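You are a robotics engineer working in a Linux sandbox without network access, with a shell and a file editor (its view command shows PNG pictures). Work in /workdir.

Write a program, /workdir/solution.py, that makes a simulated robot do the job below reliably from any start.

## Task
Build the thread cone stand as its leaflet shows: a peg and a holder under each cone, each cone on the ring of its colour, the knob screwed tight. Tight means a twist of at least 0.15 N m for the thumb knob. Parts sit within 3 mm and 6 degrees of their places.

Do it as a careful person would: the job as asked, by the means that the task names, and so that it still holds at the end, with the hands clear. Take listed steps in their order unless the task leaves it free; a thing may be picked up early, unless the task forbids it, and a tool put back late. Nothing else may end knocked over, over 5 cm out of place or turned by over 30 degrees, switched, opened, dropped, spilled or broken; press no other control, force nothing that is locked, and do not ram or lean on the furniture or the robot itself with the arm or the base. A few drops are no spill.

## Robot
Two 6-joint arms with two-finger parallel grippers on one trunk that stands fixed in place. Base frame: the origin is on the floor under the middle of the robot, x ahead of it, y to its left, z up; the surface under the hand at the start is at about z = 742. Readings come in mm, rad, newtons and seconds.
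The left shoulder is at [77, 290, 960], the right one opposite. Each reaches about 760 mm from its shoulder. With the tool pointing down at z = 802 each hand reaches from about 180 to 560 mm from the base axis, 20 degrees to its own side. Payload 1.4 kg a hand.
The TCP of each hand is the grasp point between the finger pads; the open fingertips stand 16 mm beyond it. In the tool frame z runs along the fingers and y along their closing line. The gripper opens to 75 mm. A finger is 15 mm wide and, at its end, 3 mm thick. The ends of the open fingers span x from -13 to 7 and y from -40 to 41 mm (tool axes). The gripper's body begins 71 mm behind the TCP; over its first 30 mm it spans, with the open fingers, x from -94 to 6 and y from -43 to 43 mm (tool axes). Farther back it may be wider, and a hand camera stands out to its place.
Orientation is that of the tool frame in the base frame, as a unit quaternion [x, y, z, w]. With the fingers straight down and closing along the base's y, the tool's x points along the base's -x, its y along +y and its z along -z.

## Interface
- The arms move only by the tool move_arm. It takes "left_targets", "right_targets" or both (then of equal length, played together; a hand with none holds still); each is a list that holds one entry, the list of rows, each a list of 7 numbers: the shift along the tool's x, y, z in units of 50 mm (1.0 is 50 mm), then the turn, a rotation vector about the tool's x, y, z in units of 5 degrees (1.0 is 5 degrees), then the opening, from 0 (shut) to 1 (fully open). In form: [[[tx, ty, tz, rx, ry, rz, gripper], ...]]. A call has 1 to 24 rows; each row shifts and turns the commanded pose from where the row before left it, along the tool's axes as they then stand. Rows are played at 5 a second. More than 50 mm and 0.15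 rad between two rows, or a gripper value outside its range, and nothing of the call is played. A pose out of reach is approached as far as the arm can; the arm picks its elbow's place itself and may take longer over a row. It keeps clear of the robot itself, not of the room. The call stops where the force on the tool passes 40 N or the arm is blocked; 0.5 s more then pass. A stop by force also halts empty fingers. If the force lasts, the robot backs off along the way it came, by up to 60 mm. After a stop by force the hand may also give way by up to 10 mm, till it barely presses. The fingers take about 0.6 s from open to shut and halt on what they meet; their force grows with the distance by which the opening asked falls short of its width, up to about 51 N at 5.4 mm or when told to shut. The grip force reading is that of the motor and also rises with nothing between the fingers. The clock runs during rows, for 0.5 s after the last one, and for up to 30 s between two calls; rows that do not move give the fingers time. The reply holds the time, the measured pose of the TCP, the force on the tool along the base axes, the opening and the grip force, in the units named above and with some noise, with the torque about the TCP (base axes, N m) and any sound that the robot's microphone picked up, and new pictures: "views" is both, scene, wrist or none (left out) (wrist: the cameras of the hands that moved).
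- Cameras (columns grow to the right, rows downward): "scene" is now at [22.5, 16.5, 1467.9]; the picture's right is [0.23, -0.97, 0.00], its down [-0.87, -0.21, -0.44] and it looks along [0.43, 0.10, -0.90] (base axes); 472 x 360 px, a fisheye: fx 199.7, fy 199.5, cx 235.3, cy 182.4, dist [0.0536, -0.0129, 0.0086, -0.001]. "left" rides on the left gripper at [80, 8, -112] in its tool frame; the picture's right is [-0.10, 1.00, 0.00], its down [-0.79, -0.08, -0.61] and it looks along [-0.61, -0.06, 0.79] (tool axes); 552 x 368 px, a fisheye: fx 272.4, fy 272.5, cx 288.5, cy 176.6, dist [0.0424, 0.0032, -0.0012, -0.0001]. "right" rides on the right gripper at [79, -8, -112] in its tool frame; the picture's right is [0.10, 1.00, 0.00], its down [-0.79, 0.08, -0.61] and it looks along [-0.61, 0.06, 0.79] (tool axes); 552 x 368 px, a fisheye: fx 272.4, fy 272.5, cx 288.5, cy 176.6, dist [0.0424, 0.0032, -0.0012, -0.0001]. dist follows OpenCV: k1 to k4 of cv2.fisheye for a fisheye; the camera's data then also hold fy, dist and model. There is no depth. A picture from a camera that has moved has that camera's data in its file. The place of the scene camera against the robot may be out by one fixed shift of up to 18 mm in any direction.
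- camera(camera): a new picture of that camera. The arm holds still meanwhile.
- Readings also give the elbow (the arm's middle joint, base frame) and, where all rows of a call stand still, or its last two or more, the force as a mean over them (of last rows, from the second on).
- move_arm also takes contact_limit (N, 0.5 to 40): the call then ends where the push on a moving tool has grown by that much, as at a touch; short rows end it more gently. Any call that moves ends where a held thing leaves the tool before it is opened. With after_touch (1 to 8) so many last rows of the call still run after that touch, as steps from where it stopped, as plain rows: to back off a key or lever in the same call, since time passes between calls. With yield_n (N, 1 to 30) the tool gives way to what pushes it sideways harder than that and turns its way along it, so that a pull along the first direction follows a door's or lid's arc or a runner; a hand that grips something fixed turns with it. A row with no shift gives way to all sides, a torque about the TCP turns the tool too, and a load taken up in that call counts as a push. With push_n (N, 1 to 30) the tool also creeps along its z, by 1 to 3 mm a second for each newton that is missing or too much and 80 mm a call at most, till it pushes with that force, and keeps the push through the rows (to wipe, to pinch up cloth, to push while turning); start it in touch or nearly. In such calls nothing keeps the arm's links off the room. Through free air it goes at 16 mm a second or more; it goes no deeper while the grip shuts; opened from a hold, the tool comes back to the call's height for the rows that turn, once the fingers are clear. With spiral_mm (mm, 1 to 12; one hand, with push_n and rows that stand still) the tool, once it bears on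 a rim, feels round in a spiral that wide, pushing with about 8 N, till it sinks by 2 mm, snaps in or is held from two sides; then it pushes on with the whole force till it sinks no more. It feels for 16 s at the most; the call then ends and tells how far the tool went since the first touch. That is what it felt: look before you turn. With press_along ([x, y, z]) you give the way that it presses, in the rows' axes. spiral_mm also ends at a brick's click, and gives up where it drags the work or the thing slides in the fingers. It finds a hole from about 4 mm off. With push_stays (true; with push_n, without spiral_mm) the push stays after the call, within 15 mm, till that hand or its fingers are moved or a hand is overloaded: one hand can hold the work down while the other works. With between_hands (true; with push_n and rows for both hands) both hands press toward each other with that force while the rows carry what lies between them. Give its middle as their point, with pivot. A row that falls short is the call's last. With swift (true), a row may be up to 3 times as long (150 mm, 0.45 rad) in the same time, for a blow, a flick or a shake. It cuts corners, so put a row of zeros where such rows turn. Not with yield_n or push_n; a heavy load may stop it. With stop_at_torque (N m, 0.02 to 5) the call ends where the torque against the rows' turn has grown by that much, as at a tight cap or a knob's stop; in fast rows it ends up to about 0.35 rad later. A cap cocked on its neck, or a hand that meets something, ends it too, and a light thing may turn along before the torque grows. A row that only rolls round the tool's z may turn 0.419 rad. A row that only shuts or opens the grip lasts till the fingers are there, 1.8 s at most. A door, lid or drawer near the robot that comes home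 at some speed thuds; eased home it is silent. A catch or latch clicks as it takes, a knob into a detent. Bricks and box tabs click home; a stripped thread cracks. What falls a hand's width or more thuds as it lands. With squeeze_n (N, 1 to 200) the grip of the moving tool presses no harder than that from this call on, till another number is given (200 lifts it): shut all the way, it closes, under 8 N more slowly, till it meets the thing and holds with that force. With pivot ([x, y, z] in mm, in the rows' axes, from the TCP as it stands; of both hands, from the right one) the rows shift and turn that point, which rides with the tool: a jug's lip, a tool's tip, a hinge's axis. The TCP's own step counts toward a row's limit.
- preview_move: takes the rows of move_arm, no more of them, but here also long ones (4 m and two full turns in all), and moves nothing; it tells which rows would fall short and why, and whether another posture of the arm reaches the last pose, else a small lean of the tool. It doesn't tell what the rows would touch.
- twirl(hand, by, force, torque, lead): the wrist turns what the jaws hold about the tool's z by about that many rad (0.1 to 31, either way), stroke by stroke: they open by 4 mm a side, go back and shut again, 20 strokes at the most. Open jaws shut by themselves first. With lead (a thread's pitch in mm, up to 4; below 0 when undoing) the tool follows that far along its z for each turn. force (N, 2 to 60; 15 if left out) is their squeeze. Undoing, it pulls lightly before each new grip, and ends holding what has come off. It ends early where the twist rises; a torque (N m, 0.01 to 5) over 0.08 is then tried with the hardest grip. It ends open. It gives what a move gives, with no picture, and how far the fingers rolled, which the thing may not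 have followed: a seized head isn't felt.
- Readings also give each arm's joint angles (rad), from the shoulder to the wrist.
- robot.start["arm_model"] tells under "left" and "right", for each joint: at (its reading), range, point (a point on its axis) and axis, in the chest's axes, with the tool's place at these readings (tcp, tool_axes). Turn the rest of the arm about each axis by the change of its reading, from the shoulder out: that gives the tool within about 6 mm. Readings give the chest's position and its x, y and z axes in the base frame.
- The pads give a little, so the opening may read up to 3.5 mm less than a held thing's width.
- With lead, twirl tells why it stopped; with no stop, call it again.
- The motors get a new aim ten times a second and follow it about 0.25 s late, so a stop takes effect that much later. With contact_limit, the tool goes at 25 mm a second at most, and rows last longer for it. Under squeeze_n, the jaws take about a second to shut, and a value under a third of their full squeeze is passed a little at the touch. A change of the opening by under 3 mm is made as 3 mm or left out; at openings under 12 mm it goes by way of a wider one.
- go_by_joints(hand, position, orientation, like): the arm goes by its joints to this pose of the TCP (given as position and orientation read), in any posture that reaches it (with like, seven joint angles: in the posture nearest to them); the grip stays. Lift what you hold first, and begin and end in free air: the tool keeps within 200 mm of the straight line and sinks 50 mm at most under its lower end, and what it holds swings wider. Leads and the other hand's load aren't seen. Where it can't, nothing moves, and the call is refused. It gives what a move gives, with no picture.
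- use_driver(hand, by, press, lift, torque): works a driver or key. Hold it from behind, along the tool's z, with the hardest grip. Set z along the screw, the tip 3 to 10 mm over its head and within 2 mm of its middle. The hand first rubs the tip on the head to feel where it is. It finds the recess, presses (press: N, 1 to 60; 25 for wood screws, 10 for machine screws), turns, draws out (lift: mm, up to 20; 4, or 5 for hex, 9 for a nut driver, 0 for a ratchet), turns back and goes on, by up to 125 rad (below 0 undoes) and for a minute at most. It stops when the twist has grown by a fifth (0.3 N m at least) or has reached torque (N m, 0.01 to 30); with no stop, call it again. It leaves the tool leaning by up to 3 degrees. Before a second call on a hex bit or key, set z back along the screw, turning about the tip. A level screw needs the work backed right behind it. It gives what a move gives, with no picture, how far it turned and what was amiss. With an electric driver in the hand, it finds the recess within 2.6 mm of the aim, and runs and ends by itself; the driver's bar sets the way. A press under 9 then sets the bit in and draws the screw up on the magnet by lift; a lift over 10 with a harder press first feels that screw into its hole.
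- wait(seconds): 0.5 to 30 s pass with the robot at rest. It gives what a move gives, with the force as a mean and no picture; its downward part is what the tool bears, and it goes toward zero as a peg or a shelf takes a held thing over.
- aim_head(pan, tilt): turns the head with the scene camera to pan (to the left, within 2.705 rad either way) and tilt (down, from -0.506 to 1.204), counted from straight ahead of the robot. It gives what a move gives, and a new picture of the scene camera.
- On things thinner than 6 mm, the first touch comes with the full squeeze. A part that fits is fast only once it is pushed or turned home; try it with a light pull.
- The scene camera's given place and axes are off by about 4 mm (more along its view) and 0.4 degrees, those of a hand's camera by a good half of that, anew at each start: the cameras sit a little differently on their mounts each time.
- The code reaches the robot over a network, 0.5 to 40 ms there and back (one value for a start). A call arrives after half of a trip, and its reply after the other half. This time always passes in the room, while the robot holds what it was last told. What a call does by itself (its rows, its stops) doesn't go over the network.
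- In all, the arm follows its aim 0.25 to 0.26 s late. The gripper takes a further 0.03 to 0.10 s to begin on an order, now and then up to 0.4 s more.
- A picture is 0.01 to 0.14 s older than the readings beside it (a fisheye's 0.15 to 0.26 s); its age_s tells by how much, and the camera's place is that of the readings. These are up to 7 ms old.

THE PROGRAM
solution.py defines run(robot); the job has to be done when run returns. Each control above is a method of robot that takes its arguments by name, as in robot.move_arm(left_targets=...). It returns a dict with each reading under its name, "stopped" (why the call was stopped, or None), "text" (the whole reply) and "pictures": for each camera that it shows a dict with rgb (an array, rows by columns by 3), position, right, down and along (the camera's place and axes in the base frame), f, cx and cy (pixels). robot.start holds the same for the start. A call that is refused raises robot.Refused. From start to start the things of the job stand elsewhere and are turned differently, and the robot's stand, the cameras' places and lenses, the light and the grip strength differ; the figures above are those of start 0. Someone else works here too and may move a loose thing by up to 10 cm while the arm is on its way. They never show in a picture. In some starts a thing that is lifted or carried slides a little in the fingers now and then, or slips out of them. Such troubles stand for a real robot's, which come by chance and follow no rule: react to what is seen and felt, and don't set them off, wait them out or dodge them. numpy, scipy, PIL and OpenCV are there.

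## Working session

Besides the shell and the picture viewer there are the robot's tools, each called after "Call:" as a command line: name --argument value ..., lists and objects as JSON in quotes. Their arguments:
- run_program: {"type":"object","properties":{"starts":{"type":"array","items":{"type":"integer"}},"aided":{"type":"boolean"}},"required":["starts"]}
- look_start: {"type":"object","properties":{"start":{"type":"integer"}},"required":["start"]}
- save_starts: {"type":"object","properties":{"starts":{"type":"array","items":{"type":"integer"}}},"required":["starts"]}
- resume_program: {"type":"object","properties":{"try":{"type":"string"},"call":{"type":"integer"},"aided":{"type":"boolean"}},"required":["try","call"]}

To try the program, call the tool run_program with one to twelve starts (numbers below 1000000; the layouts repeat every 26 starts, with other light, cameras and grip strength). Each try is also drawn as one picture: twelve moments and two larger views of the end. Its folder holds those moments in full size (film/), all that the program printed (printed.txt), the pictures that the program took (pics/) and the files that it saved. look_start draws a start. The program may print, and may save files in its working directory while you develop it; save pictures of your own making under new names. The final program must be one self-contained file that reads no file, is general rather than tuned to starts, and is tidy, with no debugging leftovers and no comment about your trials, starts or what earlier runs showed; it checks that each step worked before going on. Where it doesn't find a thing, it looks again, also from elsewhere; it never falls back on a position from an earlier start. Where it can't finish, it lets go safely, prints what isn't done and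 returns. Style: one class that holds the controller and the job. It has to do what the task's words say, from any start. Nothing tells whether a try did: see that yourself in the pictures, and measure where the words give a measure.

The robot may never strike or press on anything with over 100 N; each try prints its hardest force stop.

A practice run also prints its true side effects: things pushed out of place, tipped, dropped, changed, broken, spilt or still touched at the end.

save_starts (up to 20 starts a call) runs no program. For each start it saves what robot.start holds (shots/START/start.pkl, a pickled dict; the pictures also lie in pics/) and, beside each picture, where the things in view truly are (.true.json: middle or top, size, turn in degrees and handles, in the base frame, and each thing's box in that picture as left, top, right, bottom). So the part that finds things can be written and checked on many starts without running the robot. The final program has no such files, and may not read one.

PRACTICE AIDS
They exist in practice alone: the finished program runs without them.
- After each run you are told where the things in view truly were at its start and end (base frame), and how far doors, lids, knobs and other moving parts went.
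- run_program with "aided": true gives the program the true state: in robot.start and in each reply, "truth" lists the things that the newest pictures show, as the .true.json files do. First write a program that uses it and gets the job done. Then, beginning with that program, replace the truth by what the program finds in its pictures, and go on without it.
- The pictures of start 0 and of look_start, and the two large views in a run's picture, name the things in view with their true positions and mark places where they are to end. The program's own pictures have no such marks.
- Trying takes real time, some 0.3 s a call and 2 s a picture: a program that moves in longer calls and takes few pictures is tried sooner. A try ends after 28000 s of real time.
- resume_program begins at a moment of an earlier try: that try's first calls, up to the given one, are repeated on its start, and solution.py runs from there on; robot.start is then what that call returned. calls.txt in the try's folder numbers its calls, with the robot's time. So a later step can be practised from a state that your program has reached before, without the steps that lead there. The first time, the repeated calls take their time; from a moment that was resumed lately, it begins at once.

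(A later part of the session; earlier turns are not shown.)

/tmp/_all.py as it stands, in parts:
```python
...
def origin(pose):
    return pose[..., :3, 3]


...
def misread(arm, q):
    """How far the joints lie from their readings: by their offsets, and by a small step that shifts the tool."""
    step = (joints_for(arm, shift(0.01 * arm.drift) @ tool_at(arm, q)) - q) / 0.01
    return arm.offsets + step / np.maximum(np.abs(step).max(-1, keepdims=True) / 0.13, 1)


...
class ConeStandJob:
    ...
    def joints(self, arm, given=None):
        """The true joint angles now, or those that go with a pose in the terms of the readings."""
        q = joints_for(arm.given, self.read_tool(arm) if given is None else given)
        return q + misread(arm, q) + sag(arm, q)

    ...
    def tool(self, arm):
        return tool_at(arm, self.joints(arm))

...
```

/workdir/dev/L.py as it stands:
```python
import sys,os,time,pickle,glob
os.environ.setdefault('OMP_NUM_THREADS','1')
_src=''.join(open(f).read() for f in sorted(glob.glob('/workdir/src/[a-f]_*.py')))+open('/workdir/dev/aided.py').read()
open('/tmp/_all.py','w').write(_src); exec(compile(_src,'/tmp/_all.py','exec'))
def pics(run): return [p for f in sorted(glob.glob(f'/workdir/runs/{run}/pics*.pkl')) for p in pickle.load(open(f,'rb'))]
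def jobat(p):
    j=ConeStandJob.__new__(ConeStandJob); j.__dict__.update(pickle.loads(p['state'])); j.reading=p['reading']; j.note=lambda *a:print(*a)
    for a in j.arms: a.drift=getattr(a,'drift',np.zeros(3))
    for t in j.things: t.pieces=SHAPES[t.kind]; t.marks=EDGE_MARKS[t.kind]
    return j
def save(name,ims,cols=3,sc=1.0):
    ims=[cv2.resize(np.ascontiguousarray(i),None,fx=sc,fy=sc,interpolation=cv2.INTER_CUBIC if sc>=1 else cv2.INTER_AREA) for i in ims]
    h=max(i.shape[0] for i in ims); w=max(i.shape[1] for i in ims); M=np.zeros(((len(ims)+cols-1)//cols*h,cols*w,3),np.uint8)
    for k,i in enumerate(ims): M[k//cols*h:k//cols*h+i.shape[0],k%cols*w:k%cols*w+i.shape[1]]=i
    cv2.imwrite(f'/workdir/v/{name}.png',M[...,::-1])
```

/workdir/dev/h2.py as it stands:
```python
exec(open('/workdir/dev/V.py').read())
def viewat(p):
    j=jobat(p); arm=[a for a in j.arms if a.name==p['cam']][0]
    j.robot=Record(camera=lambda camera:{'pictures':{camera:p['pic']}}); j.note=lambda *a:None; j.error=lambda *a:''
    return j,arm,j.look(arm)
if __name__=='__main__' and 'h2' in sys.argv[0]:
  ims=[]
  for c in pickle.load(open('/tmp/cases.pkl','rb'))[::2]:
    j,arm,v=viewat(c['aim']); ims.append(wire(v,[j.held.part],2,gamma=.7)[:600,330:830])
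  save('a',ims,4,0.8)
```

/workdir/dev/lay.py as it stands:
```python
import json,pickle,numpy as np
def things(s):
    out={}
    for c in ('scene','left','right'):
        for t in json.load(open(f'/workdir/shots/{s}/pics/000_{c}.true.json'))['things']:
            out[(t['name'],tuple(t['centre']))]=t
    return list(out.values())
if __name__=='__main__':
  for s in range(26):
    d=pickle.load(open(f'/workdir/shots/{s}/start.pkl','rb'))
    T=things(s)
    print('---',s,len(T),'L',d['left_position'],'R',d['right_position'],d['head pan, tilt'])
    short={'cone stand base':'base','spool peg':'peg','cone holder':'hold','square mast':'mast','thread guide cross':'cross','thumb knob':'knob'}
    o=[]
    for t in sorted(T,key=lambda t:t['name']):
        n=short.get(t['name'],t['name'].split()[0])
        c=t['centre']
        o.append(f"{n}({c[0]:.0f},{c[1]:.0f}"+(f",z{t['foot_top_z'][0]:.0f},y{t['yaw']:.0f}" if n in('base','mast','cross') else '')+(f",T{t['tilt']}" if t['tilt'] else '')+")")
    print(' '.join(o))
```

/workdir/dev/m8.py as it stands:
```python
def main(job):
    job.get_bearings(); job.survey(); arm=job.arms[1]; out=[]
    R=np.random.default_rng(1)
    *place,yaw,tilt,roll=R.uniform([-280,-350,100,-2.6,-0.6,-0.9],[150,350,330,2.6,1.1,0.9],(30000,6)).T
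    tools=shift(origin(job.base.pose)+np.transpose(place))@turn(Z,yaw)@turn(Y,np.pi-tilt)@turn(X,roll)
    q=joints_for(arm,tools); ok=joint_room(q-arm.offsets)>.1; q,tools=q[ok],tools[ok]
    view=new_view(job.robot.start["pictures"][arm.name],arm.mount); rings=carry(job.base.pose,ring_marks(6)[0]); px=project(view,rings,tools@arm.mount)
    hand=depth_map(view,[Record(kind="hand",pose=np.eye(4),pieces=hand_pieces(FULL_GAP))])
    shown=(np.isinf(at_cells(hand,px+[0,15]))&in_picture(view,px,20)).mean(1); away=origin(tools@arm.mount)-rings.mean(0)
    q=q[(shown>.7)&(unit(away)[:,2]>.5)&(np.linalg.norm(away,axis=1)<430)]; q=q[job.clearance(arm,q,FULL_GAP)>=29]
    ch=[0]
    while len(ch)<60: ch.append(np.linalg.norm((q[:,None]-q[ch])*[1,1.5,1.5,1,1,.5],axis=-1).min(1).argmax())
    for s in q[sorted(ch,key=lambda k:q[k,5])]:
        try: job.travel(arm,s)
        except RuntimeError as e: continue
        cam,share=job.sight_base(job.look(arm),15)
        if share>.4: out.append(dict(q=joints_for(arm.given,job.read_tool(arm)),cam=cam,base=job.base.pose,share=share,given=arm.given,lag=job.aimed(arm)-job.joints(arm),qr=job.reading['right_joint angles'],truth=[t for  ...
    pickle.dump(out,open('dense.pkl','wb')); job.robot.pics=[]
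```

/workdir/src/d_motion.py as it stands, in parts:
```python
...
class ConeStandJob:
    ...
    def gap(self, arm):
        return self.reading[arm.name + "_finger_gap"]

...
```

```bash
cd /workdir; sed -n 231,459p src/f_job.py
```

```text
                scores = self.rate_fits(arm, part, self.base.pose @ part.seat, grips, leaning=False)[0]
                first, count = stroke(scores > 0) if part.kind == "knob" else (scores.argmax(), 0)
                options.append((scores[first] + 5 * count - 10 * abs(tilt - 0.2) - 30 * (tilt > STEEP), arm, grips[first]))
        score, arm, grip = max(options, key=lambda option: option[0])
        self.note('===== FINISH', name(part), arm.name, np.degrees(np.arctan2(-grip[2, 0], -grip[2, 2])), score)  #dbg
        if np.isinf(score):
            raise RuntimeError(f"the {name(part)} is out of reach at its seat")
        self.hover_over(arm, part, grip, usual_hold(part))
        if not self.check_seat([self.look(arm)], part):
            part.pose = part.seat = None
            raise RuntimeError(f"the {name(part)} is not at its seat")
        goal = self.base.pose @ part.seat
        part.pose = shift(carry(part.pose, origin(grip)) - carry(goal, origin(grip))) @ goal
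        if part.kind == "knob":
            goal = shift(origin(part.pose - goal) * [1, 1, 0]) @ goal
            self.take_hold(arm, part, grip, usual_hold(part), LIGHT_GRIP)
            self.leave(goal, self.screw(goal, grip))
        else:
            self.take_hold(arm, part, grip, usual_hold(part), KINDS[part.kind].squeeze)
            self.leave(goal, self.push_home(goal))

    def twist(self):
        return self.reading[self.held.arm.name + "_torque"][2]

    def stroke_end(self, goal):
        """How far the hand can turn the knob clockwise from its goal."""
        angles = np.arange(0, -5, -0.13)
        scores = self.rate_fits(self.held.arm, self.held.part, goal, turn(Z, angles) @ inverse(self.held.pose))[0]
        return angles[np.argmin(np.r_[scores[1:] > 0, False])]

    def turn_down(self, goal, start, end, **options):
        here, steps = shift(self.height_over(goal) * Z) @ goal, int(max(start - end, 0) / 0.13) + 2
        self.bear([(here @ turn(Z, angle), -3 * Z) for angle in np.linspace(start, end, steps)[1:]], **options)
        self.trace('turned', goal @ turn(Z, end), X)  #dbg

    def screw(self, goal, grip):
        """Turn the knob down stroke by stroke with a light grip, then tighten it with a hard one, if it can be."""
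        arm, end, stiff = self.held.arm, self.stroke_end(goal), False
        for _ in range(int(50 / max(-end, 0.8)) + 4):
            angle = 0.0
            while angle > end and not (stiff and self.twist() >= TIGHT):
                step = end if not stiff else -0.035 if self.twist() > STIFF else -0.1
                self.turn_down(goal, angle, angle + step)
                angle += step
            if stiff and self.twist() >= TIGHT:
                self.turn_down(goal, angle, heading(inverse(goal) @ self.held_pose()) + MAST_PLAY, squeeze_n=LIGHT_GRIP / 3)
                return True
            stiff = self.twist() > STIFF
            self.open_fingers(arm, 46)
            self.follow(arm, joints_for(arm, shift(3 * Z) @ goal @ turn(Z, np.linspace(end, 0, 12)[1:]) @ grip))
            self.settle(arm, shift(3 * Z) @ goal @ grip, 1)
            self.knob_truth(arm)  #dbg
            self.move(arm, gap=0, hold=3, squeeze_n=KINDS["knob"].squeeze if stiff else LIGHT_GRIP)
            if not self.grips():
                break
        return False

    def set_down(self, spot, rest):
        """Lower the held part to a pose on the table, from which it comes to rest at another, and let go."""
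        arm, part, tool = self.held.arm, self.held.part, inverse(self.held.pose)
        self.travel(arm, joints_for(arm, shift(40 * Z) @ spot @ tool))
        self.line(arm, shift(6 * Z) @ spot @ tool)
        self.settle(arm, shift(5 * Z) @ spot @ tool, 3)
        self.bear([(shift(z * Z) @ spot, -push * Z) for z, push in ((2, 0), (0, 0), (0, 1.5), (0, 3), (0, 5))])
        self.trace('set down', spot, X)  #dbg
        self.let_go()
        part.pose, part.relays = shift(origin(part.pose - spot) * [1, 1, 0]) @ rest, part.relays + 1

    def free_spots(self, part, rest, goal):
        """Poses for a part that rests in this way on free places of the table, the handiest on its way first."""
        spots = grid(np.arange(250, 600, 35), np.arange(-420, 421, 35), [self.table])
        poses = shift(spots) @ turn(Z, self.random.uniform(0, 2 * np.pi, len(spots))) @ rest
        balls = np.array(KINDS[part.kind].balls)
        room = (room_at(carry(poses, balls[:, :3]), self.known(part)) - balls[:, 3]).min(1)
        detour = (np.linalg.norm(spots - origin(part.pose), axis=1) + np.linalg.norm(spots - origin(goal), axis=1)
                  + np.abs(spots[:, 0] - 380) - 3 * np.minimum(room, 90))
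        return [poses[k] for k in np.argsort(detour) if room[k] > 25]

    def plan_relay(self, part, rest, picks, place):
        """The best way to bring a part to rest in this way where it can be gripped to be fitted, or to be stood up."""
        spec, goals = KINDS[part.kind], [self.base.pose @ seat for seat in self.seats_for(part)]
        fits = [np.max([self.rate_fits(arm, part, goal, grip_poses(part))[0].max(1) for goal in goals], 0)
                if rest[2, 2] > 0.5 else ROOMY for arm in self.arms]
        leans = ANY_TILTS - np.sign(ANY_TILTS) * np.arccos(rest[2, 2])
        tips = np.clip(leans, -0.26, 0.26) * (spec.height < place.width and abs(rest[2, 2] - part.pose[2, 2]) > 0.5)
        best = None
        for count, spot in enumerate(self.free_spots(part, rest, goals[0])):
            if best and count > 15:
                break
            onward = max(np.minimum(self.rate_picks(arm, part, spot)[0].max(1), fit).max() for arm, fit in zip(self.arms, fits))
            for arm, (pick_scores, pick_tools) in zip(self.arms, picks) if onward > 0 else []:
                set_scores, set_tools = self.rate_picks(arm, part, spot, ANY_TILTS - tips, place)
                ease = np.minimum(pick_scores.max(1), set_scores.max(1))
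                scores = ease - np.abs(leans - 0.2) + onward
                k = scores.argmax()
                if np.isfinite(scores[k]) and (best is None or scores[k] > best.score):
                    grip = inverse(part.pose) @ pick_tools[k, pick_scores[k].argmax()]
                    pose = set_tools[k, set_scores[k].argmax()] @ inverse(grip)
                    best = Record(score=scores[k], ease=ease[k], arm=arm, grip=grip, place=place, rest=spot,
                                  pose=shift((self.table - lowest(part, pose)) * Z) @ pose)
        return best

    def relay_plans(self, part, fallen):
        """Ways to set a part down better: upright if that can be done, else lying. Other holds serve only for that."""
        for place in KINDS[part.kind].holds[:None if fallen else 1]:
            picks = [self.rate_picks(arm, part, part.pose, ANY_TILTS, place) for arm in self.arms]
            for rest in resting_poses(part, fallen) if np.isfinite([scores for scores, _ in picks]).any() else []:
                if abs(rest[2, 2]) < 0.5 or rest[2, 2] > 0 and place is usual_hold(part):
                    self.foreseen = self.still_to_come(part.kind)
                    plan = self.plan_relay(part, rest, picks, place)
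                    self.foreseen = []
                    yield plan

    def relay(self, part):
        """Pick a part that can't be fitted from where or how it rests, to set it down better. Returns whether it can."""
        fallen, plan = part.pose[2, 2] < 0.5, None
        if part.relays < MOST_RELAYS and (fallen or part.kind not in RODS):
            for other in filter(None, self.relay_plans(part, fallen)):
                plan = other if plan is None or other.ease > plan.ease else plan
                if plan.ease > 18 or part.relays:
                    break
        if plan:
            self.note('RELAY', name(part), plan.arm.name, origin(part.pose), origin(plan.pose), plan.ease, plan.place.at, np.degrees(np.arccos(plan.rest[2, 2].clip(-1, 1))))  #dbg
            self.errand = lambda: self.set_down(plan.pose, plan.rest)
            self.pick(plan.arm, part, plan.grip, plan.place)
        return plan is not None

    # ------------------------------------------------------------------------------------------------ the steps

    def open_seats(self, kind):
        """The seats of a kind of part that are still empty, by the colour of their ring."""
        places = RINGS if kind in ("peg", "holder", "cone") else {None: (0, 0)}
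        seats = {colour: shift([*at, KINDS[kind].foot]) for colour, at in places.items()}
        taken = [thing.seat for thing in self.things if thing.kind == kind and thing.seat is not None]
        return {colour: seat for colour, seat in seats.items() if not any(np.allclose(origin(seat - other), 0) for other in taken)}

    def seats_for(self, part):
        return [seat for colour, seat in self.open_seats(part.kind).items() if part.colour in (None, colour)]

    def still_to_come(self, kind):
        """The parts that will stand on the base by the time that this kind has its turn."""
        return [new_thing(earlier, self.base.pose @ seat) for earlier in list(KINDS)[:list(KINDS).index(kind)]
                for seat in self.open_seats(earlier).values()]

    def hemmed_in(self, kind):
        """Loose parts for later steps that can be reached now, but no more once the stand has grown."""
        for part in self.loose():
            if part.kind not in (*RODS, kind) and part.pose is not None and np.linalg.norm(origin(part.pose - self.base.pose)) < 250:
                self.foreseen = self.still_to_come(part.kind)
                then = max(self.rate_picks(arm, part, part.pose)[0].max() for arm in self.arms)
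                self.foreseen = []
                if then < 0 <= max(self.rate_picks(arm, part, part.pose)[0].max() for arm in self.arms):
                    yield part

    def fetch(self, kind):
        """Pick one more part of a kind: of those that suit each other, the pair whose seat is farthest away."""
        seats = self.open_seats(kind)
        parts = [thing for thing in self.loose() if thing.kind == kind and thing.pose is not None]
        if not parts:
            raise RuntimeError(f"no {kind} is to be seen")
        goals = [self.base.pose @ seat for seat in seats.values()]
        plans = self.plan(parts, goals)
        scores = np.array([[-1000 if part.colour not in (None, colour) else plans[i, j].score if (i, j) in plans else -100
                            for j, colour in enumerate(seats)] for i, part in enumerate(parts)])
        i, j = max(zip(*linear_sum_assignment(-scores)), key=lambda pair: min(scores[pair], 25) + 0.05 * goals[pair[1]][0, 3])
        if scores[i, j] < 0 and self.relay(parts[i]):
            return
        if (i, j) not in plans:
            raise RuntimeError(f"the {name(parts[i])} can't be brought to its place")
        plan = plans[i, j]
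        self.note('=====', name(plan.part), plan.arm.name, np.degrees(plan.tilt), plan.score, origin(plan.part.pose), list(seats)[j])  #dbg
        self.errand = lambda: self.fit(list(seats.values())[j])
        self.pick(plan.arm, plan.part, plan.grip, usual_hold(plan.part))

    def undone(self):
        """The parts that are not yet home, in the leaflet's order."""
        return [thing for kind in KINDS for thing in self.things if thing.kind == kind and not thing.home]

    def next_step(self):
        started = [part for part in self.undone() if part.seat is not None]
        if self.held:
            self.errand()
        elif started and started[0].tries < 4:
            started[0].tries += 1
            self.finish(started[0])
        elif started:
            print(f"The {name(started[0])} goes no farther, and may not be home.")
            started[0].home = True
        elif not any(self.relay(part) for part in self.hemmed_in(self.undone()[0].kind)):
            self.fetch(self.undone()[0].kind)

    def free_hand(self, keep=()):
        """Let go of a part that is lost or started at its seat; put any other back, unless it is of a kind to keep."""
        if self.held:
            self.play(self.held.arm, hold=4)
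        if self.held and not self.grips():
            arm, part, gap = self.held.arm, self.held.part, self.held.place.gap
            part.pose, part.seat, part.relays, self.held = None, None, 0, None
            self.open_fingers(arm, gap)
            above = shift(hover_height(part) * Z) @ self.tool(arm)
            if self.clearance(arm, [joints_for(arm, above)], arm.gap)[0] > LEAST_ROOM:
                self.line(arm, above)
        elif self.held and self.held.part.seat is not None:
            self.let_go()
        elif self.held and self.held.part.kind not in keep:
            self.set_down(self.held.source, self.held.source)

    def build(self):
        """Go through the steps. After a mishap, see anew where everything is and go on from there."""
        self.get_bearings()
        for _ in range(MOST_MISHAPS):
            try:
                self.free_hand(keep=RODS)
                self.survey()
                self.report()  #dbg
                while self.undone():
                    self.next_step()
                return
            except (RuntimeError, self.robot.Refused) as trouble:
                self.note('TROUBLE', trouble)  #dbg
                print(f"Looking again, because {trouble}.")

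    def run(self):
        for stage in (self.build, self.free_hand, self.park):
            try:
                stage()
            except (RuntimeError, self.robot.Refused) as trouble:
                print(f"Stopped, because {trouble}.")
        print("Not in place: " + ", ".join(map(name, self.undone())) if self.undone() else "The stand is built.")
```

```bash
cd /workdir; ls runs | tail -8; cat dev/m11.py; cat dev/o.py; cat dev/c.sh; cat dev/p3.py; ls runs/041*175*
```

```text
040_start165
040_start178
040_start180
041_start156
041_start158
041_start159
041_start163
041_start175
class Dropper(Aided):
    dropped=[]
    def bring(s,seat):
        p,arm=s.held.part,s.held.arm
        if p.kind in s.DROP and id(p) not in s.dropped:
            s.dropped.append(id(p)); s.note('TROUBLE injected drop')
            s.line(arm,shift(50*Z)@s.tool(arm))
            w=unit(origin(s.base.pose-p.pose)*[1,1,0])
            s.line(arm,shift(40*Z+50*w)@s.tool(arm),gap=s.held.place.width+8,speed=1); s.move(arm,gap=0,hold=5)
            raise RuntimeError('dropped')
        return Aided.bring(s,seat)
    def fetch(s,kind):
        try: Aided.fetch(s,kind)
        except RuntimeError as e:
            if "can't be brought" in str(e) or 'to be seen' in str(e):
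                s.fails=getattr(s,'fails',0)+1
                if s.fails%2==0:
                    for t in s.loose():
                        if t.kind==kind and id(t) in s.dropped:
                            s.things=[u for u in s.things if u is not t]
            raise
def main(job):
    job.__class__=Dropper; job.LIMIT=1500; globals()['MOST_MISHAPS']=16; job.QUIET=True
    job.DROP,skip=('cone',),('peg','holder','cross','knob')
    for t in job.things:
        if t.kind in skip: t.home=True
    job.run()
# outline of runs: one token per step, with what is unusual
import sys,re,glob
for f in sorted(glob.glob(f'/workdir/runs/{sys.argv[1]}/notes.txt')):
    o=[]
    for l in open(f):
        w=l.split()
        if len(w)<3: continue
        if w[2]=='=====':
            m=re.match(r'(FINISH )?(\w+)( cone)? (\w+) (\S+) (\S+)',' '.join(w[3:])); o.append(f" {w[0]}:{'F' if m[1] else ''}{m[2][:2]}{m[4][0].upper()}{float(m[5]):.0f}"+(f'(sc{float(m[6]):.0f})' if float(m[6])<10 else ''))
        elif w[2]=='RELAY': o.append(f' {w[0]}:RELAY-{w[3][:3]}')
        elif w[2]=='MISSED': o.append('!')
        elif w[2]=='SLID': o.append('~')
        elif w[2]=='TROUBLE': o.append(f" [{w[0]} {' '.join(w[3:])[:60]}]")
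        elif w[2]=='VERIFY':
            m=re.search(r'\[([^]]*)\] (\S+) \S+ true \[([^]]*)\] tilt (\d+)',l)
            if m:
                z=float(m[1].split()[2]); t=[float(x) for x in m[3].split()]
                if abs(z-t[2])>2.5 or float(m[2])<.55: o.append(f'(V{z:.0f}/{t[2]:.0f} s{m[2]})')
        elif w[2]=='inspect':
            m=re.search(r'\[([^]]*)\] (\S+) (\S+)',l)
            if float(m[2])<.55: o.append(f'(I{m[2]})')
        elif w[2]=='REPORT': o+=[' R:'+x for x in w[3:] if 'MISS' in x or re.search(r'\d\d|[89]',x)]
        elif w[2]=='calibrated' and (int(w[3])<7 or float(w[4])>1.2): o.append(f' cal{w[3]}/{w[4]}')
        elif 'Traceback' in l or 'Error' in l: o.append(l)
        elif w[2]=='END':
            for k,v,t in re.findall(r'(\w+)\[([^]]*)\]t(\d+)',l):
                x,y,z=map(int,v.split(',')); r=52 if k in('peg','hold','cone') else 0; e=((abs(x)-r)**2+(abs(y)-r)**2+(z-dict(peg=55.5,hold=40,cone=83,mast=114,cros=202,knob=220.5)[k])**2)**.5
                if e>2.3 or int(t)>2: o.append(f' END:{k}[{v}]t{t}')
    print(f.split('/')[-2][9:]+''.join(o))
# usage: c.sh run from to [width] [keep rot?] (compact trace)
R='s/ rot \[[^]]*\]//'; [ -n "$5" ] && R='s/zzz//'
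sed 's/\[ */[/g; s/  */ /g; s/ \]/]/g' /workdir/runs/$1/notes.txt | grep -v 'SEARCH\|MARK' | awk -v a=$2 -v b=$3 '$1>=a && $1<=b {if($3=="base"||$3=="====="||$3=="NO")printf "\n%s",$1; $1="";$2=""; print}' | sed 's/ T \[[^]]*\]$//; s/,//g; s/\.0\b//g; s/\. / /g; s/\.\]/]/g' | sed "$R" | sed '/drag\|hover\|upright/s/ F \[.*//' | cut -c1-${4:-130} | awk 'NF==0{printf "\n";next}{printf "%s;",$0}' | sed 's/  */ /g'; echo
exec(open('/workdir/dev/h2.py').read())
ims=[]
for a in sys.argv[1:]:
  run,ns=a.split(':'); run=os.path.basename(glob.glob('/workdir/runs/'+run.replace('_','_start'))[0])
  for p in pics(run):
    if p['n'] in eval(ns+','):
      j,arm,v=viewat(p); im=wire(v,j.known(),1,gamma=.7); cv2.putText(im,f"{run[9:]} {p['n']}",(3,14),0,.5,(255,255,0)); ims.append(im)
save('a',ims,2)
calls.txt
film
film.png
marks.pkl
notes.txt
pics
pics0.pkl
pics1.pkl
pics2.pkl
pics3.pkl
pics4.pkl
printed.txt
solution.py
```

```bash
cd /workdir; cat dev/aided.py
```

```text
import pickle,time,traceback
np.set_printoptions(precision=1,suppress=True,linewidth=220)
KN={'cone stand base':'base','spool peg':'peg','cone holder':'holder','square mast':'mast','thread guide cross':'cross','thumb knob':'knob','peg holder':'rack','cone stand leaflet':'leaflet'}
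def tkind(t): return KN.get(t['name'],'cone' if 'thread cone' in t['name'] else None)
def tpose(t):
    k=tkind(t); H=KINDS[k].height if k in KINDS else t['foot_top_z'][1]-t['foot_top_z'][0]
    return shift([*t['centre'][:2],(t['centre'][2]-H/2+t['foot_top_z'][0])/2])@turn(Z,np.radians(t['yaw']))
class Spy:
    def __init__(s,r): s.r=r; s.start=r.start; s.Refused=r.Refused; s.n=0; s.truth=r.start.get('truth',[]); s.pics=[]; s.job=None; s.last=r.start
    def __getattr__(s,k):
        f=getattr(s.r,k)
        def g(**kw):
            out=f(**kw); s.n+=1
            if 'clock' in out: s.last=out
            if out.get('pictures'):
                s.truth=out.get('truth',[]); j=s.job
                for c,p in out['pictures'].items():
                    s.pics.append(dict(n=s.n,cam=c,pic=p,truth=s.truth,state=j.state(),reading={a:b for a,b in s.last.items() if a not in('pictures','truth')}))
            if k=='move_arm' or k=='twirl':
                t=[l for l in out['text'].split('\n') if not l.startswith(('left_','right_','chest','head','clock','left j','right j','stops so far'))]
                if t: s.job.note('   TEXT',t)
            return out
        return g
class Dev(ConeStandJob):
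    def __init__(s,robot):
        s.f=open('notes.txt','w'); s.robot=Spy(robot); s.robot.job=s; s.marks={}
        if robot.start.get('clock',1)==0: ConeStandJob.__init__(s,s.robot)
    def state(s): return pickle.dumps({k:v for k,v in s.__dict__.items() if k not in('robot','f','reading','views','marks','errand','fetch','finish','get_bearings')})
    def note(s,*a): print(f"{s.robot.n:4d} {s.robot.last['clock']:6.1f}",*[f'{v:.2f}' if isinstance(v,float) else v for v in a],file=s.f,flush=True)
    def mark(s): s.marks[s.robot.n]=s.state()
    def trace(s,tag,goal,way):
        d=origin(s.held_pose()-goal); h=s.held.arm.name; s.mark()
        s.note('  ',tag,np.array([d@way,d@np.cross(Z,way),d[2]]),'rot',np.degrees(rotation_vector(s.held_pose()@inverse(goal))),'F',s.reading[h+'_ft_force'],'T',s.reading[h+'_torque'])
    def next_step(s):
        if not s.held: s.mark(); s.note('MARK')
        if s.robot.last['clock']>s.LIMIT: raise SystemExit
        return ConeStandJob.next_step(s)
    LIMIT=1800
    def dump(s):
        for k in range(0,len(s.robot.pics),50): pickle.dump(s.robot.pics[k:k+50],open(f'pics{k//50}.pkl','wb'))
        pickle.dump(s.marks,open('marks.pkl','wb'))
    def load(s,run,n):
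        s.__dict__.update(pickle.loads(pickle.load(open(f'/workdir/runs/{run}/marks.pkl','rb'))[n])); s.robot.n=n; s.reading=s.robot.wait(seconds=0.5); s.views=[]
class Aided(Dev):
    def near(s,part,pose=None):
        P=origin(part.pose if pose is None else pose)-origin(getattr(s,'drift',np.eye(4))@s.base.pose-s.base.pose)
        c=[t for t in s.robot.truth if tkind(t)==part.kind and (part.colour is None or part.colour in t['name'])]
        return min(c,key=lambda t:np.linalg.norm(origin(tpose(t))-P)) if c else None
    def trace(s,tag,goal,way):
        Dev.trace(s,tag,goal,way)
        if s.SEE:
            s.move(s.held.arm,hold=1); v=s.look(s.held.arm); part=s.held.part; t=s.near(part); b=s.near(s.base)
            if t and b and part.kind!='knob':
                d=carry(s.drift0,t['centre'])-carry(goal,KINDS[part.kind].height/2*Z)
                s.note('        true mid',np.array([d@way,d@np.cross(Z,way),d[2]]),'tilt',t['tilt'],'base',b['centre'],b['yaw'])
            c=[u for u in s.robot.truth if tkind(u)=='cross']
            if t and c and part.kind=='knob':
                d=np.subtract(t['centre'],c[0]['centre'])-9*Z-9.5*s.held_pose()[:3,2]; s.note('  R',np.array([d@way,d@np.cross(Z,way),d[2]]).round())
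    SEE=False
    def aim_at(s,seat,view):
        g=Dev.aim_at(s,seat,view); s.drift0=getattr(s,'drift',None); return g
    def true(s,t):
        b=[u for u in s.robot.truth if tkind(u)=='base']
        if b: s.drift=s.base.pose@inverse(tpose(b[0]))
        return carry(s.drift,t['centre'])
    def error(s,part,pose,top=0):
        t=s.near(part,pose)
        if not t: return '?'
        return f"{carry(pose,KINDS[part.kind].height/2*Z)-s.true(t)} tilt {np.degrees(np.arccos(pose[2,2].clip(-1,1))):.1f}/{t['tilt']}"
    def true_seat(s,part,seat):
        t=s.near(part); b=s.near(s.base)
        return t and b and f"{carry(inverse(tpose(b)),t['centre'])-KINDS[part.kind].height/2*Z-origin(seat)} tilt {t['tilt']} base {b['centre']} {b['yaw']}"
    def knob_truth(s,arm):
        if not s.robot.truth: return
        s.look(arm); T={tkind(t):t for t in s.robot.truth}
        if 'knob' in T and 'cross' in T: s.note('   KNOB',np.subtract(T['knob']['centre'],T['cross']['centre'])-18.5*Z,T['knob']['yaw'],T['knob']['tilt'],T['cross']['yaw'])
    QUIET=False
    def verdict(s):
        T=s.robot.truth; b=[t for t in T if tkind(t)=='base']
        if b: s.note('END',*[f"{tkind(t)[:4]}{carry(inverse(tpose(b[0])),t['centre']).round().astype(int).tolist()}t{t['tilt']}".replace(' ','') for t in T if tkind(t) in KINDS and np.abs(carry(inverse(tpose(b[0])),t['centre'])[:2]).max()<100])
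    def report(s):
        T={}
        for p in s.robot.pics[-10:]: T.update({(t['name'],tuple(np.round(t['centre']))):t for t in p['truth']})
        s.robot.truth=list(T.values()); o=[]
        for t in s.loose():
            u=t.pose is not None and s.near(t)
            o.append(name(t)+':MISSING' if t.pose is None else f"{t.kind[:2]}{np.linalg.norm(middle(t)-s.true(u)):.0f}" if u else '?')
        s.note('REPORT',*o)
def run(robot):
    job=Aided(robot)
    try: main(job)
    except (Exception,SystemExit): job.note(traceback.format_exc()[-900:])
    finally:
        job.robot.aim_head(pan=0,tilt=1.0); job.verdict(); job.dump()
        if job.QUIET: robot.aim_head(pan=2.7,tilt=-0.5)
```

```bash
cd /workdir; python dev/o.py '041*'; for r in 175; do grep -v 'MARK\|push\|eased\|slid\|VERIFY\|cal \|base ' runs/041_start$r/notes.txt | sed 's/  */ /g' | cut -c1-170 | awk '$1>60' | head -90; done
```

```text
156 53:maL10 75:blL45 [82 injected drop] [85 dropped] 110:grR60 [117 injected drop] [120 dropped] 145:reR-20 [154 injected drop] [157 dropped](V-9/-797 s0.28) R:cone:MISSING 182:yeR35 [190 injected drop] [193 dropped](V-10/-797 s0.29) R:cone:MISSING R:ho240 218:RELAY-blu 238:RELAY-blu 254:blL0 279:RELAY-gre 296:grL20 319:RELAY-yel 338:yeR65~ [364 no cone is to be seen](V-11/-797 s0.29) R:cone:MISSING R:ho242 [385 no cone is to be seen] R:ho242 END:cone[47,-58,83]t0 END:cone[50,50,83]t0
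158 54:maL45 78:blR65 [86 injected drop] [89 dropped] R:co22 114:grR35 [122 injected drop] [125 dropped](V-10/-798 s0.02) R:co23 R:cone:MISSING 151:yeL50 [161 injected drop] [164 dropped](V-9/-798 s0.01) R:co20 R:cone:MISSING 189:yeR65 214:RELAY-red 232:reL65(I0.50) [241 injected drop] [244 dropped](V-9/-798 s0.01) R:co21 R:cone:MISSING 270:RELAY-blu(I0.44) [275 the fingers missed the blue cone](V-6/-798 s0.02) R:co27 R:cone:MISSING 300:RELAY-blu(I0.31) [309 the fingers missed the blue cone](V-10/-798 s0.01) R:co27 R:cone:MISSING 334:blR65(sc9)(I0.36) [343 the fingers missed the blue cone](V-9/-798 s0.02) R:cone:MISSING 368:blR65~ 392:RELAY-red 408:reL60(I0.53) [418 the left arm was stopped: stopped in row 5 (left hand): the ](V-8/-798 s0.02) R:cone:MISSING 442:RELAY-red 460:reL60(I0.48) [487 no cone is to be seen](V-10/-798 s0.01) R:cone:MISSING [508 no cone is to be seen] END:cone[51,-49,83]t0 END:cone[-49,53,83]t0
159 cal6/0.80 R:pe8 56:maR20~! 91:blR20 [98 injected drop] [101 dropped] R:pe8 R:kn10 126:grR10 [134 injected drop] [137 dropped] R:pe8 162:reR0 [171 injected drop] [174 dropped] R:pe9 R:pe10 R:kn9 198:yeR0(I0.00) [201 the yellow cone is no longer where it was] R:pe8 R:pe9 R:kn8 222:yeR-10 [230 injected drop] [233 dropped] 257:RELAY-yel 274:yeR35 294:RELAY-blu 312:blL65 337:RELAY-gre 358:grR10 379:RELAY-red 394:reR0 END:cone[52,-57,83]t0 END:cone[52,49,83]t0
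163 53:RELAY-kno 68:maL20 94:grR10(I0.06) [97 the green cone is no longer where it was] 118:grR10 [126 injected drop] [129 dropped](V-14/-797 s0.08) R:cone:MISSING 155:blR20 [164 injected drop] [167 dropped](V-10/-797 s0.11) R:cone:MISSING 191:yeR35 [199 injected drop] [202 dropped](V-10/-797 s0.02) R:cone:MISSING 228:reR10 [236 injected drop] [239 dropped](V-12/-797 s0.12) R:cone:MISSING 264:RELAY-blu 280:RELAY-blu~ 297:blR20 320:RELAY-yel [328 the right arm was stopped: stopped in row 5 (right hand): th](V-14/-797 s0.07) R:cone:MISSING 353:RELAY-yel 372:yeR35 395:RELAY-red 411:reR10 [433 no cone is to be seen](V-10/-797 s0.02) R:cone:MISSING [454 no cone is to be seen] END:cone[-50,-54,83]t0 END:cone[54,-55,83]t0
175 55:maL40 77:yeL60(I0.45) [84 injected drop] [87 dropped] R:co17 112:reR20 [119 injected drop] [122 dropped] R:co16 147:grR-20 [158 injected drop] [161 dropped] R:co16 186:blR35 [196 injected drop] [199 dropped] R:co16 224:RELAY-yel~ [237 the left arm could not get where it was sent] 268:RELAY-yel [272 the fingers were held up on their way to the yellow cone] 293:RELAY-yel [299 the fingers were held up on their way to the yellow cone] 322:RELAY-yel [328 the fingers were held up on their way to the yellow cone] 349:RELAY-yel [355 the fingers were held up on their way to the yellow cone] 377:RELAY-yel 398:RELAY-yel 415:yeL65 441:RELAY-red 458:reR65 482:RELAY-gre 501:grR65(I0.00) [505 the green cone is no longer where it was](V-8/-797 s0.02) R:cone:MISSING 526:RELAY-blu 543:blR35 [566 no cone is to be seen](V-6/-797 s0.02) R:cone:MISSING [587 no cone is to be seen] END:cone[-54,-49,83]t0 END:cone[-49,57,83]t0
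 62 149.8 hold [ 0.1 -0.1 -0. ] [-0.3 0. 0. ] 0.88 0.60 err [-1.4 0.2 -1.2] tilt 1.2/1 -> [-1.5 -0.2 -1.2] tilt 1.1/1 gap 17.20
 62 149.8 bring mast 31.43 [ 1. -0.1 0. ]
 64 153.5 hold [0. 0. 0.] [0. 0. 0.] 0.90 0.60 err [-0.4 -0.4 -0.5] tilt 1.3/1 -> [-0.3 -0.3 -0.4] tilt 1.4/1 gap 17.20
 67 158.9 hover [-6. -0.9 6.1] rot [0.8 7.2 0. ] F [-0.8, 0.1, 0.3] T [0.03, 0.01, 0.0]
 68 160.7 touch [-6.7 -0.4 -1.4] rot [1. 7.1 0.1] F [-1.3, 1.4, 1.9] T [0.0, 0.04, 0.02]
 69 162.2 drag 0.8 [ 1.2 0.7 -5.7] rot [1.2 6.6 0.1] F [0.5, -1.3, 1.6] T [0.01, 0.13, -0.01]
 70 164.2 upright [ 0.5 -2.3 -17.4] rot [-0. 1.1 0.1] F [2.2, -2.4, 0.3] T [-0.1, -0.1, -0.01]
 77 172.3 NO BASE 0.00 0.00
 77 172.3 ===== yellow cone left 60.00 28.07 [641.5 -59.9 742. ] yellow
 79 175.9 inspect [ 0.7 1.3 -1.9] 0.45 0.51 err [ 0. 0.7 -1.9] tilt 0.0/0
 82 182.9 gripped [-3.1 0.2 -0.6] 44.60 15.90
 84 184.9 hold [ 0.5 -0.1 1. ] [ 0.1 -0.1 0. ] 0.84 0.89 err [-0.6 0.6 -0.8] tilt 2.5/2 -> [-0.1 0.2 0.2] tilt 2.4/2 gap 44.60
 84 184.9 TROUBLE injected drop
 87 193.4 TROUBLE dropped
 112 237.3 SEARCH yellow cone False
 112 237.3 SEARCH yellow cone True [621.7 -39.7 766.1] -0.10 0.59 1.00
 112 237.3 REPORT co0 co1 co1 co17 pe3 pe3 pe4 pe3 cr3 ho3 ho2 ho3 ho3 kn4
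 112 237.3 ===== red cone right 20.00 39.45 [ 445.2 -224.3 742. ] red
 114 268.3 inspect [-1.2 -1.4 -0.3] 0.81 0.90 err [-0. -1.5 -0.3] tilt 0.0/0
 117 274.9 gripped [-1.9 0.1 -3. ] 44.60 15.80
 119 276.9 hold [-0.3 0.4 0. ] [-0.4 -0.1 -0. ] 0.95 0.99 err [-0.3 -1.5 -0.6] tilt 1.6/1 -> [-0.6 -1.4 -0.5] tilt 1.5/1 gap 44.60
 119 276.9 TROUBLE injected drop
 122 285.4 TROUBLE dropped
 147 329.6 SEARCH red cone False
 147 329.6 SEARCH red cone True [ 340.7 -237.5 766.1] -0.10 0.91 1.00
 147 329.6 REPORT co1 co2 co1 co16 pe4 pe2 pe5 pe3 cr2 ho2 ho2 ho5 ho4 kn3
 147 329.6 ===== green cone right -20.00 39.27 [ 572.4 -226.1 742. ] green
 151 365.1 inspect [-2. 0.1 0.4] 0.96 1.00 err [-0.4 0.8 0.4] tilt 0.0/0
 156 373.6 gripped [ 0. 0.1 -1.4] 44.60 16.20
 158 375.6 hold [-1.5 0. 0. ] [0.1 0. 0. ] 0.92 0.95 err [-0.4 0.2 0.9] tilt 1.0/1 -> [ 0.2 -1.2 0.9] tilt 1.0/1 gap 44.60
 158 375.6 TROUBLE injected drop
 161 384.3 TROUBLE dropped
 186 424.8 LOST red cone [ 396.9 -229.8 772. ] 0.08 1.00
 186 424.8 SEARCH green cone False
 186 424.8 SEARCH red cone False
 186 424.8 SEARCH green cone True [ 452.5 -190.6 766.1] -0.10 0.91 1.00
 186 424.8 SEARCH red cone True [ 307.5 -182.8 766.1] -0.10 0.91 1.00
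 186 424.8 REPORT co1 co0 co0 co16 pe4 pe5 pe5 pe4 cr2 ho2 ho2 ho5 ho5 kn4
 186 424.8 ===== blue cone right 35.00 44.59 [ 543.9 -354.9 742. ] blue
 189 463.0 inspect [-0.6 1.2 -1. ] 0.78 0.74 err [ 0.8 1.3 -1. ] tilt 0.0/0
 194 471.2 gripped [ 0. -0.1 -0.4] 44.20 16.10
 196 473.4 hold [-0.5 0.2 0.4] [-0.3 -0. 0. ] 0.91 1.00 err [ 0.8 -0.6 -1.7] tilt 1.5/1 -> [ 0.3 -0.5 -1.3] tilt 1.5/1 gap 44.20
 196 473.4 TROUBLE injected drop
 199 482.1 TROUBLE dropped
 224 524.5 SEARCH blue cone False
 224 524.5 SEARCH blue cone True [ 431.4 -249.5 766.1] -0.10 0.86 1.00
 224 524.5 REPORT co0 co1 co0 co16 pe4 pe3 pe5 pe4 cr1 ho2 ho2 ho4 ho3 kn4
 224 524.5 RELAY yellow cone left [677.6 -44.9 772. ] [374.2 405. 772. ] -50.18 22 96.00
 226 551.0 inspect [-4.5 -0.4 0.1] 0.77 0.30 err [ -2.4 -4.9 -14.8] tilt 96.0/77
 232 560.7 gripped [0.2 1.2 0.6] 57.10 15.90
 234 562.8 SLID [-22.9 -1.4 66.8]
 234 562.8 hold [ 0.4 0.4 -0.9] [-0.5 22.5 0.1] 0.74 1.00 err [ -3.1 -5.3 -14.2] tilt 94.5/75 -> [-0.4 -1.5 -0.8] tilt 72.8/75 gap 57.10
 235 567.7 TEXT ['left hand out of reach, approached as far as the arm can: row 19 (row 19: joint 6 at its end (1 is at the shoulder); short by 28.0 mm and 0.105 rad)']
 236 568.9 TEXT ['left hand out of reach, approached as far as the arm can: row 3 (row 3: joint 6 at its end (1 is at the shoulder); short by 6.0 mm and 0.052 rad)']
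 237 569.6 TEXT ['left hand out of reach, approached as far as the arm can: row 1 (row 1: joint 6 at its end (1 is at the shoulder); short by 8.0 mm and 0.035 rad)']
 237 569.6 TROUBLE the left arm could not get where it was sent
 241 582.8 TEXT ['stopped in row 7 (left hand): the force on the tool passed its limit at 41 N (the readings are from after the stop); the commanded pose is now the measu
 241 582.8 set down [ 7.6 -14.3 55.6] rot [-2.9 -2.9 -2.3] F [-2.8, 3.2, 1.6] T [0.08, 0.15, -0.19]
 243 584.9 TEXT ['heard: thud']
 268 625.4 LOST rack [557.3 194.5 742. ] 0.00 0.91
 268 625.4 LOST yellow cone [680.7 -59.6 772.1] 0.22 0.85
 268 625.4 LOST peg [552.2 147.3 748. ] 0.00 1.00
 268 625.4 LOST peg [557. 197. 748.] 0.00 1.00
 268 625.4 LOST peg [559.6 246.9 748. ] 0.00 1.00
 268 625.4 LOST peg [563.5 296.2 748. ] 0.00 1.00
 268 625.4 LOST holder [425.7 161.8 742. ] 0.00 1.00
 268 625.4 LOST holder [568.8 397.9 742. ] 0.35 1.00
 268 625.4 SEARCH rack False [459.8 331.6 755. ] 1.00 0.90 1.00
 268 625.4 SEARCH yellow cone False
 268 625.4 SEARCH peg False [430.6 286.4 795.5] 1.00 0.86 1.00
 268 625.4 SEARCH peg False [483.4 377.2 795.5] 1.00 0.82 1.00
 268 625.4 SEARCH peg False [461.2 340.6 795.5] 1.00 0.75 1.00
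 268 625.4 SEARCH peg False [507.4 420.5 795.5] 1.00 0.64 1.00
 268 625.4 SEARCH holder False [368.3 191.2 756. ] 1.00 0.96 1.00
 268 625.4 SEARCH holder False [575.3 423.2 756. ] 1.00 0.94 1.00
 268 625.4 SEARCH yellow cone True [647.7 -81.7 766.1] -0.10 0.87 1.00
 268 625.4 SEARCH peg True [507.4 420.5 795.5] 1.00 0.79 1.00
 268 625.4 REPORT co1 co2 co2 co2 pe6 pe3 pe4 pe2 cr2 ho2 ho1 ho2 ho3 kn3
 268 625.4 RELAY yellow cone right [703.3 -92.8 772. ] [250. -35. 742.] -49.98 85 0.00
 270 659.0 inspect [ 0.6 1.1 -1.7] 0.74 0.86 err [-0.9 1.4 -1.6] tilt 96.0/96
 272 662.9 TROUBLE the fingers were held up on their way to the yellow cone
 293 701.7 LOST yellow cone [703.9 -91.7 770.4] 0.24 1.00
 293 701.7 SEARCH yellow cone False
 293 701.7 SEARCH yellow cone True [656.8 -54.3 766.1] -0.10 0.86 1.00
 293 701.7 REPORT co1 co1 co1 co2 pe6 pe3 pe5 pe4 cr2 ho2 ho1 ho3 ho3 kn3
 293 701.7 RELAY yellow cone right [712.5 -64.4 772. ] [ 540.2 -363.7 772. ] -82.49 93 96.00
 297 734.0 inspect [-0.4 0.5 -0.8] 0.71 0.84 err [-1.9 1.4 -0.7] tilt 96.0/96
 299 738.5 TROUBLE the fingers were held up on their way to the yellow cone
 322 778.9 LOST yellow cone [712.1 -64. 771.2] 0.16 0.99
 322 778.9 SEARCH yellow cone False
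```

```bash
cd /workdir; sed -n 234,246p runs/041_start175/calls.txt | cut -c1-400; grep -n 'TEXT' runs/041_start175/notes.txt | cut -c1-600; ls runs/041_start175/film; cat dev/h2.py
```

```text
234 562.8 s camera
235 567.7 s move_arm
236 568.9 s move_arm
237 569.6 s move_arm
238 571.0 s move_arm
239 578.0 s move_arm
240 580.5 s move_arm
241 582.8 s move_arm
242 583.5 s move_arm
243 584.9 s move_arm
244 584.9 s camera
245 587.0 s move_arm
246 587.0 s camera
103: 235  567.7    TEXT ['left hand out of reach, approached as far as the arm can: row 19 (row 19: joint 6 at its end (1 is at the shoulder); short by 28.0 mm and 0.105 rad)']
104: 236  568.9    TEXT ['left hand out of reach, approached as far as the arm can: row 3 (row 3: joint 6 at its end (1 is at the shoulder); short by 6.0 mm and 0.052 rad)']
105: 237  569.6    TEXT ['left hand out of reach, approached as far as the arm can: row 1 (row 1: joint 6 at its end (1 is at the shoulder); short by 8.0 mm and 0.035 rad)']
107: 241  582.8    TEXT ['stopped in row 7 (left hand): the force on the tool passed its limit at 41 N (the readings are from after the stop); the commanded pose is now the measured one']
109: 243  584.9    TEXT ['heard: thud']
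205: 498 1170.3    TEXT ['heard: thud']
00_0s.png
01_37s.png
02_82s.png
03_159s.png
04_225s.png
05_358s.png
06_513s.png
07_734s.png
08_1015s.png
09_1190s.png
10_1394s.png
11_1412s.png
exec(open('/workdir/dev/V.py').read())
def viewat(p):
    j=jobat(p); arm=[a for a in j.arms if a.name==p['cam']][0]
    j.robot=Record(camera=lambda camera:{'pictures':{camera:p['pic']}}); j.note=lambda *a:None; j.error=lambda *a:''
    return j,arm,j.look(arm)
if __name__=='__main__' and 'h2' in sys.argv[0]:
  ims=[]
  for c in pickle.load(open('/tmp/cases.pkl','rb'))[::2]:
    j,arm,v=viewat(c['aim']); ims.append(wire(v,[j.held.part],2,gamma=.7)[:600,330:830])
  save('a',ims,4,0.8)
```

```bash
cd /workdir; cat > dev/r1.py <<'E'
exec(open('/workdir/dev/h2.py').read())
run=os.path.basename(glob.glob('/workdir/runs/'+sys.argv[1].replace('_','_start'))[0])
for p in pics(run):
    if p['n'] in eval(sys.argv[2]+','):
        j=jobat(p); arm=[a for a in j.arms if a.name==p['cam']][0]; r=p['reading']
        print(p['n'],'read',r[arm.name+'_joint angles'],'true',j.joints(arm).round(2).tolist(),'mis',misread(arm,j.joints(arm)).round(3).tolist(),'tool',origin(j.tool(arm)),r[arm.name+'_finger_gap'])
E
python dev/r1.py 041_175 226,234,244,246; rm -f v/a.png; python dev/p3.py 041_175:226,234,244,246; cat dev/V.py | head -40
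```

```text
226 read [0.522, 1.148, 0.0, 0.733, 0.386, 1.655, 0.433] true [0.52, 1.21, 0.66, 0.46, 1.66, 0.45] mis [-0.004, 0.054, -0.093, 0.071, 0.002, 0.019] tool [656.1 -39.6 848.4] 71.9
234 read [0.539, 1.169, 0.0, 0.86, 0.272, 1.682, 0.454] true [0.54, 1.22, 0.8, 0.34, 1.69, 0.47] mis [-0.004, 0.042, -0.069, 0.06, 0.002, 0.019] tool [643.8 -40.9 800.8] 57.1
244 read [0.602, 1.054, 0.0, 1.353, -0.552, 1.88, 0.405] true [0.6, 1.09, 1.32, -0.5, 1.88, 0.43] mis [-0.005, 0.024, -0.036, 0.044, -0.0, 0.021] tool [654.1 -56.2 825.4] 71.9
246 read [0.602, 0.946, 0.0, 1.323, -0.379, 1.885, 0.408] true [0.6, 0.98, 1.29, -0.33, 1.88, 0.43] mis [-0.005, 0.026, -0.038, 0.044, -0.0, 0.02] tool [652.1 -54.9 870.8] 71.9
import sys; sys.path.insert(0,'/workdir/dev')
exec(open('/workdir/dev/L.py').read())
import json
from lay import things as laythings
def tthings(T):
    out=[]
    for t in T:
        k=tkind(t)
        if k is None: continue
        P=tpose(t)
        if k=='leaflet': P=P@turn(Z,np.pi/2)
        th=new_thing(k,P,t['name'].split()[0] if k=='cone' else None); th.t=t; out.append(th)
    return out
def wire(view,things,sc=1,img=None,col=(255,0,255),gamma=1):
    if img is None: img=cv2.resize((255*(view.rgb/255.)**gamma).astype(np.uint8),None,fx=sc,fy=sc,interpolation=cv2.INTER_CUBIC)
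    for th in things:
        for pc in getattr(th,'pieces',None) or SHAPES[th.kind]:
            F=th.pose; eye=np.r_[carry(inverse(F),origin(view.pose)),1]
            fr=(pc.sides@eye)>0
            for e in pc.ends[fr[:,0]!=fr[:,1]]:
                n=max(1,int(np.linalg.norm(e[0]-e[1])/6))
                u=project(view,carry(F,np.linspace(e[0],e[1],n+1)))
                if np.abs(u).max()<900: cv2.polylines(img,[np.round(((u+.5)*sc-.5)*16).astype(np.int32)],False,col,1,cv2.LINE_8,4)
    return img
def crop(img,c,r):
    return cv2.getRectSubPix(img,(2*r,2*r),(float(c[0]),float(c[1])))
STARTS=(27,29,33,35,38,40,48)
def data(s): return pickle.load(open(f'/workdir/dev/data_{s}.pkl','rb'))
def target(d):
    T=tthings(d['truth']); return min([t for t in T if t.kind in KINDS],key=lambda t:np.linalg.norm(origin(t.pose-d['tool'])[:2]))
def tone_ref(D,cam):
    out=[]
    for d in [d for d in D if d['cam']==cam][8:12] or [D[0]]:
        v=new_view(d['pic'],d['pose']); hit=origin(v.pose)+v.cells*((740-v.pose[2,3])/np.minimum(v.cells[...,2:],-1e-3))
        m=(hit[...,0]>200)&(hit[...,0]<650)&(np.abs(hit[...,1])<450)
        if cam!='scene': m[70:]=False
        out.append(v.tone[::2,::2][m])
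    return np.median(np.vstack(out),0)
def setup(d,ref):
    v=new_view(d['pic'],d['pose'],ref); T=tthings(d['truth'])
```

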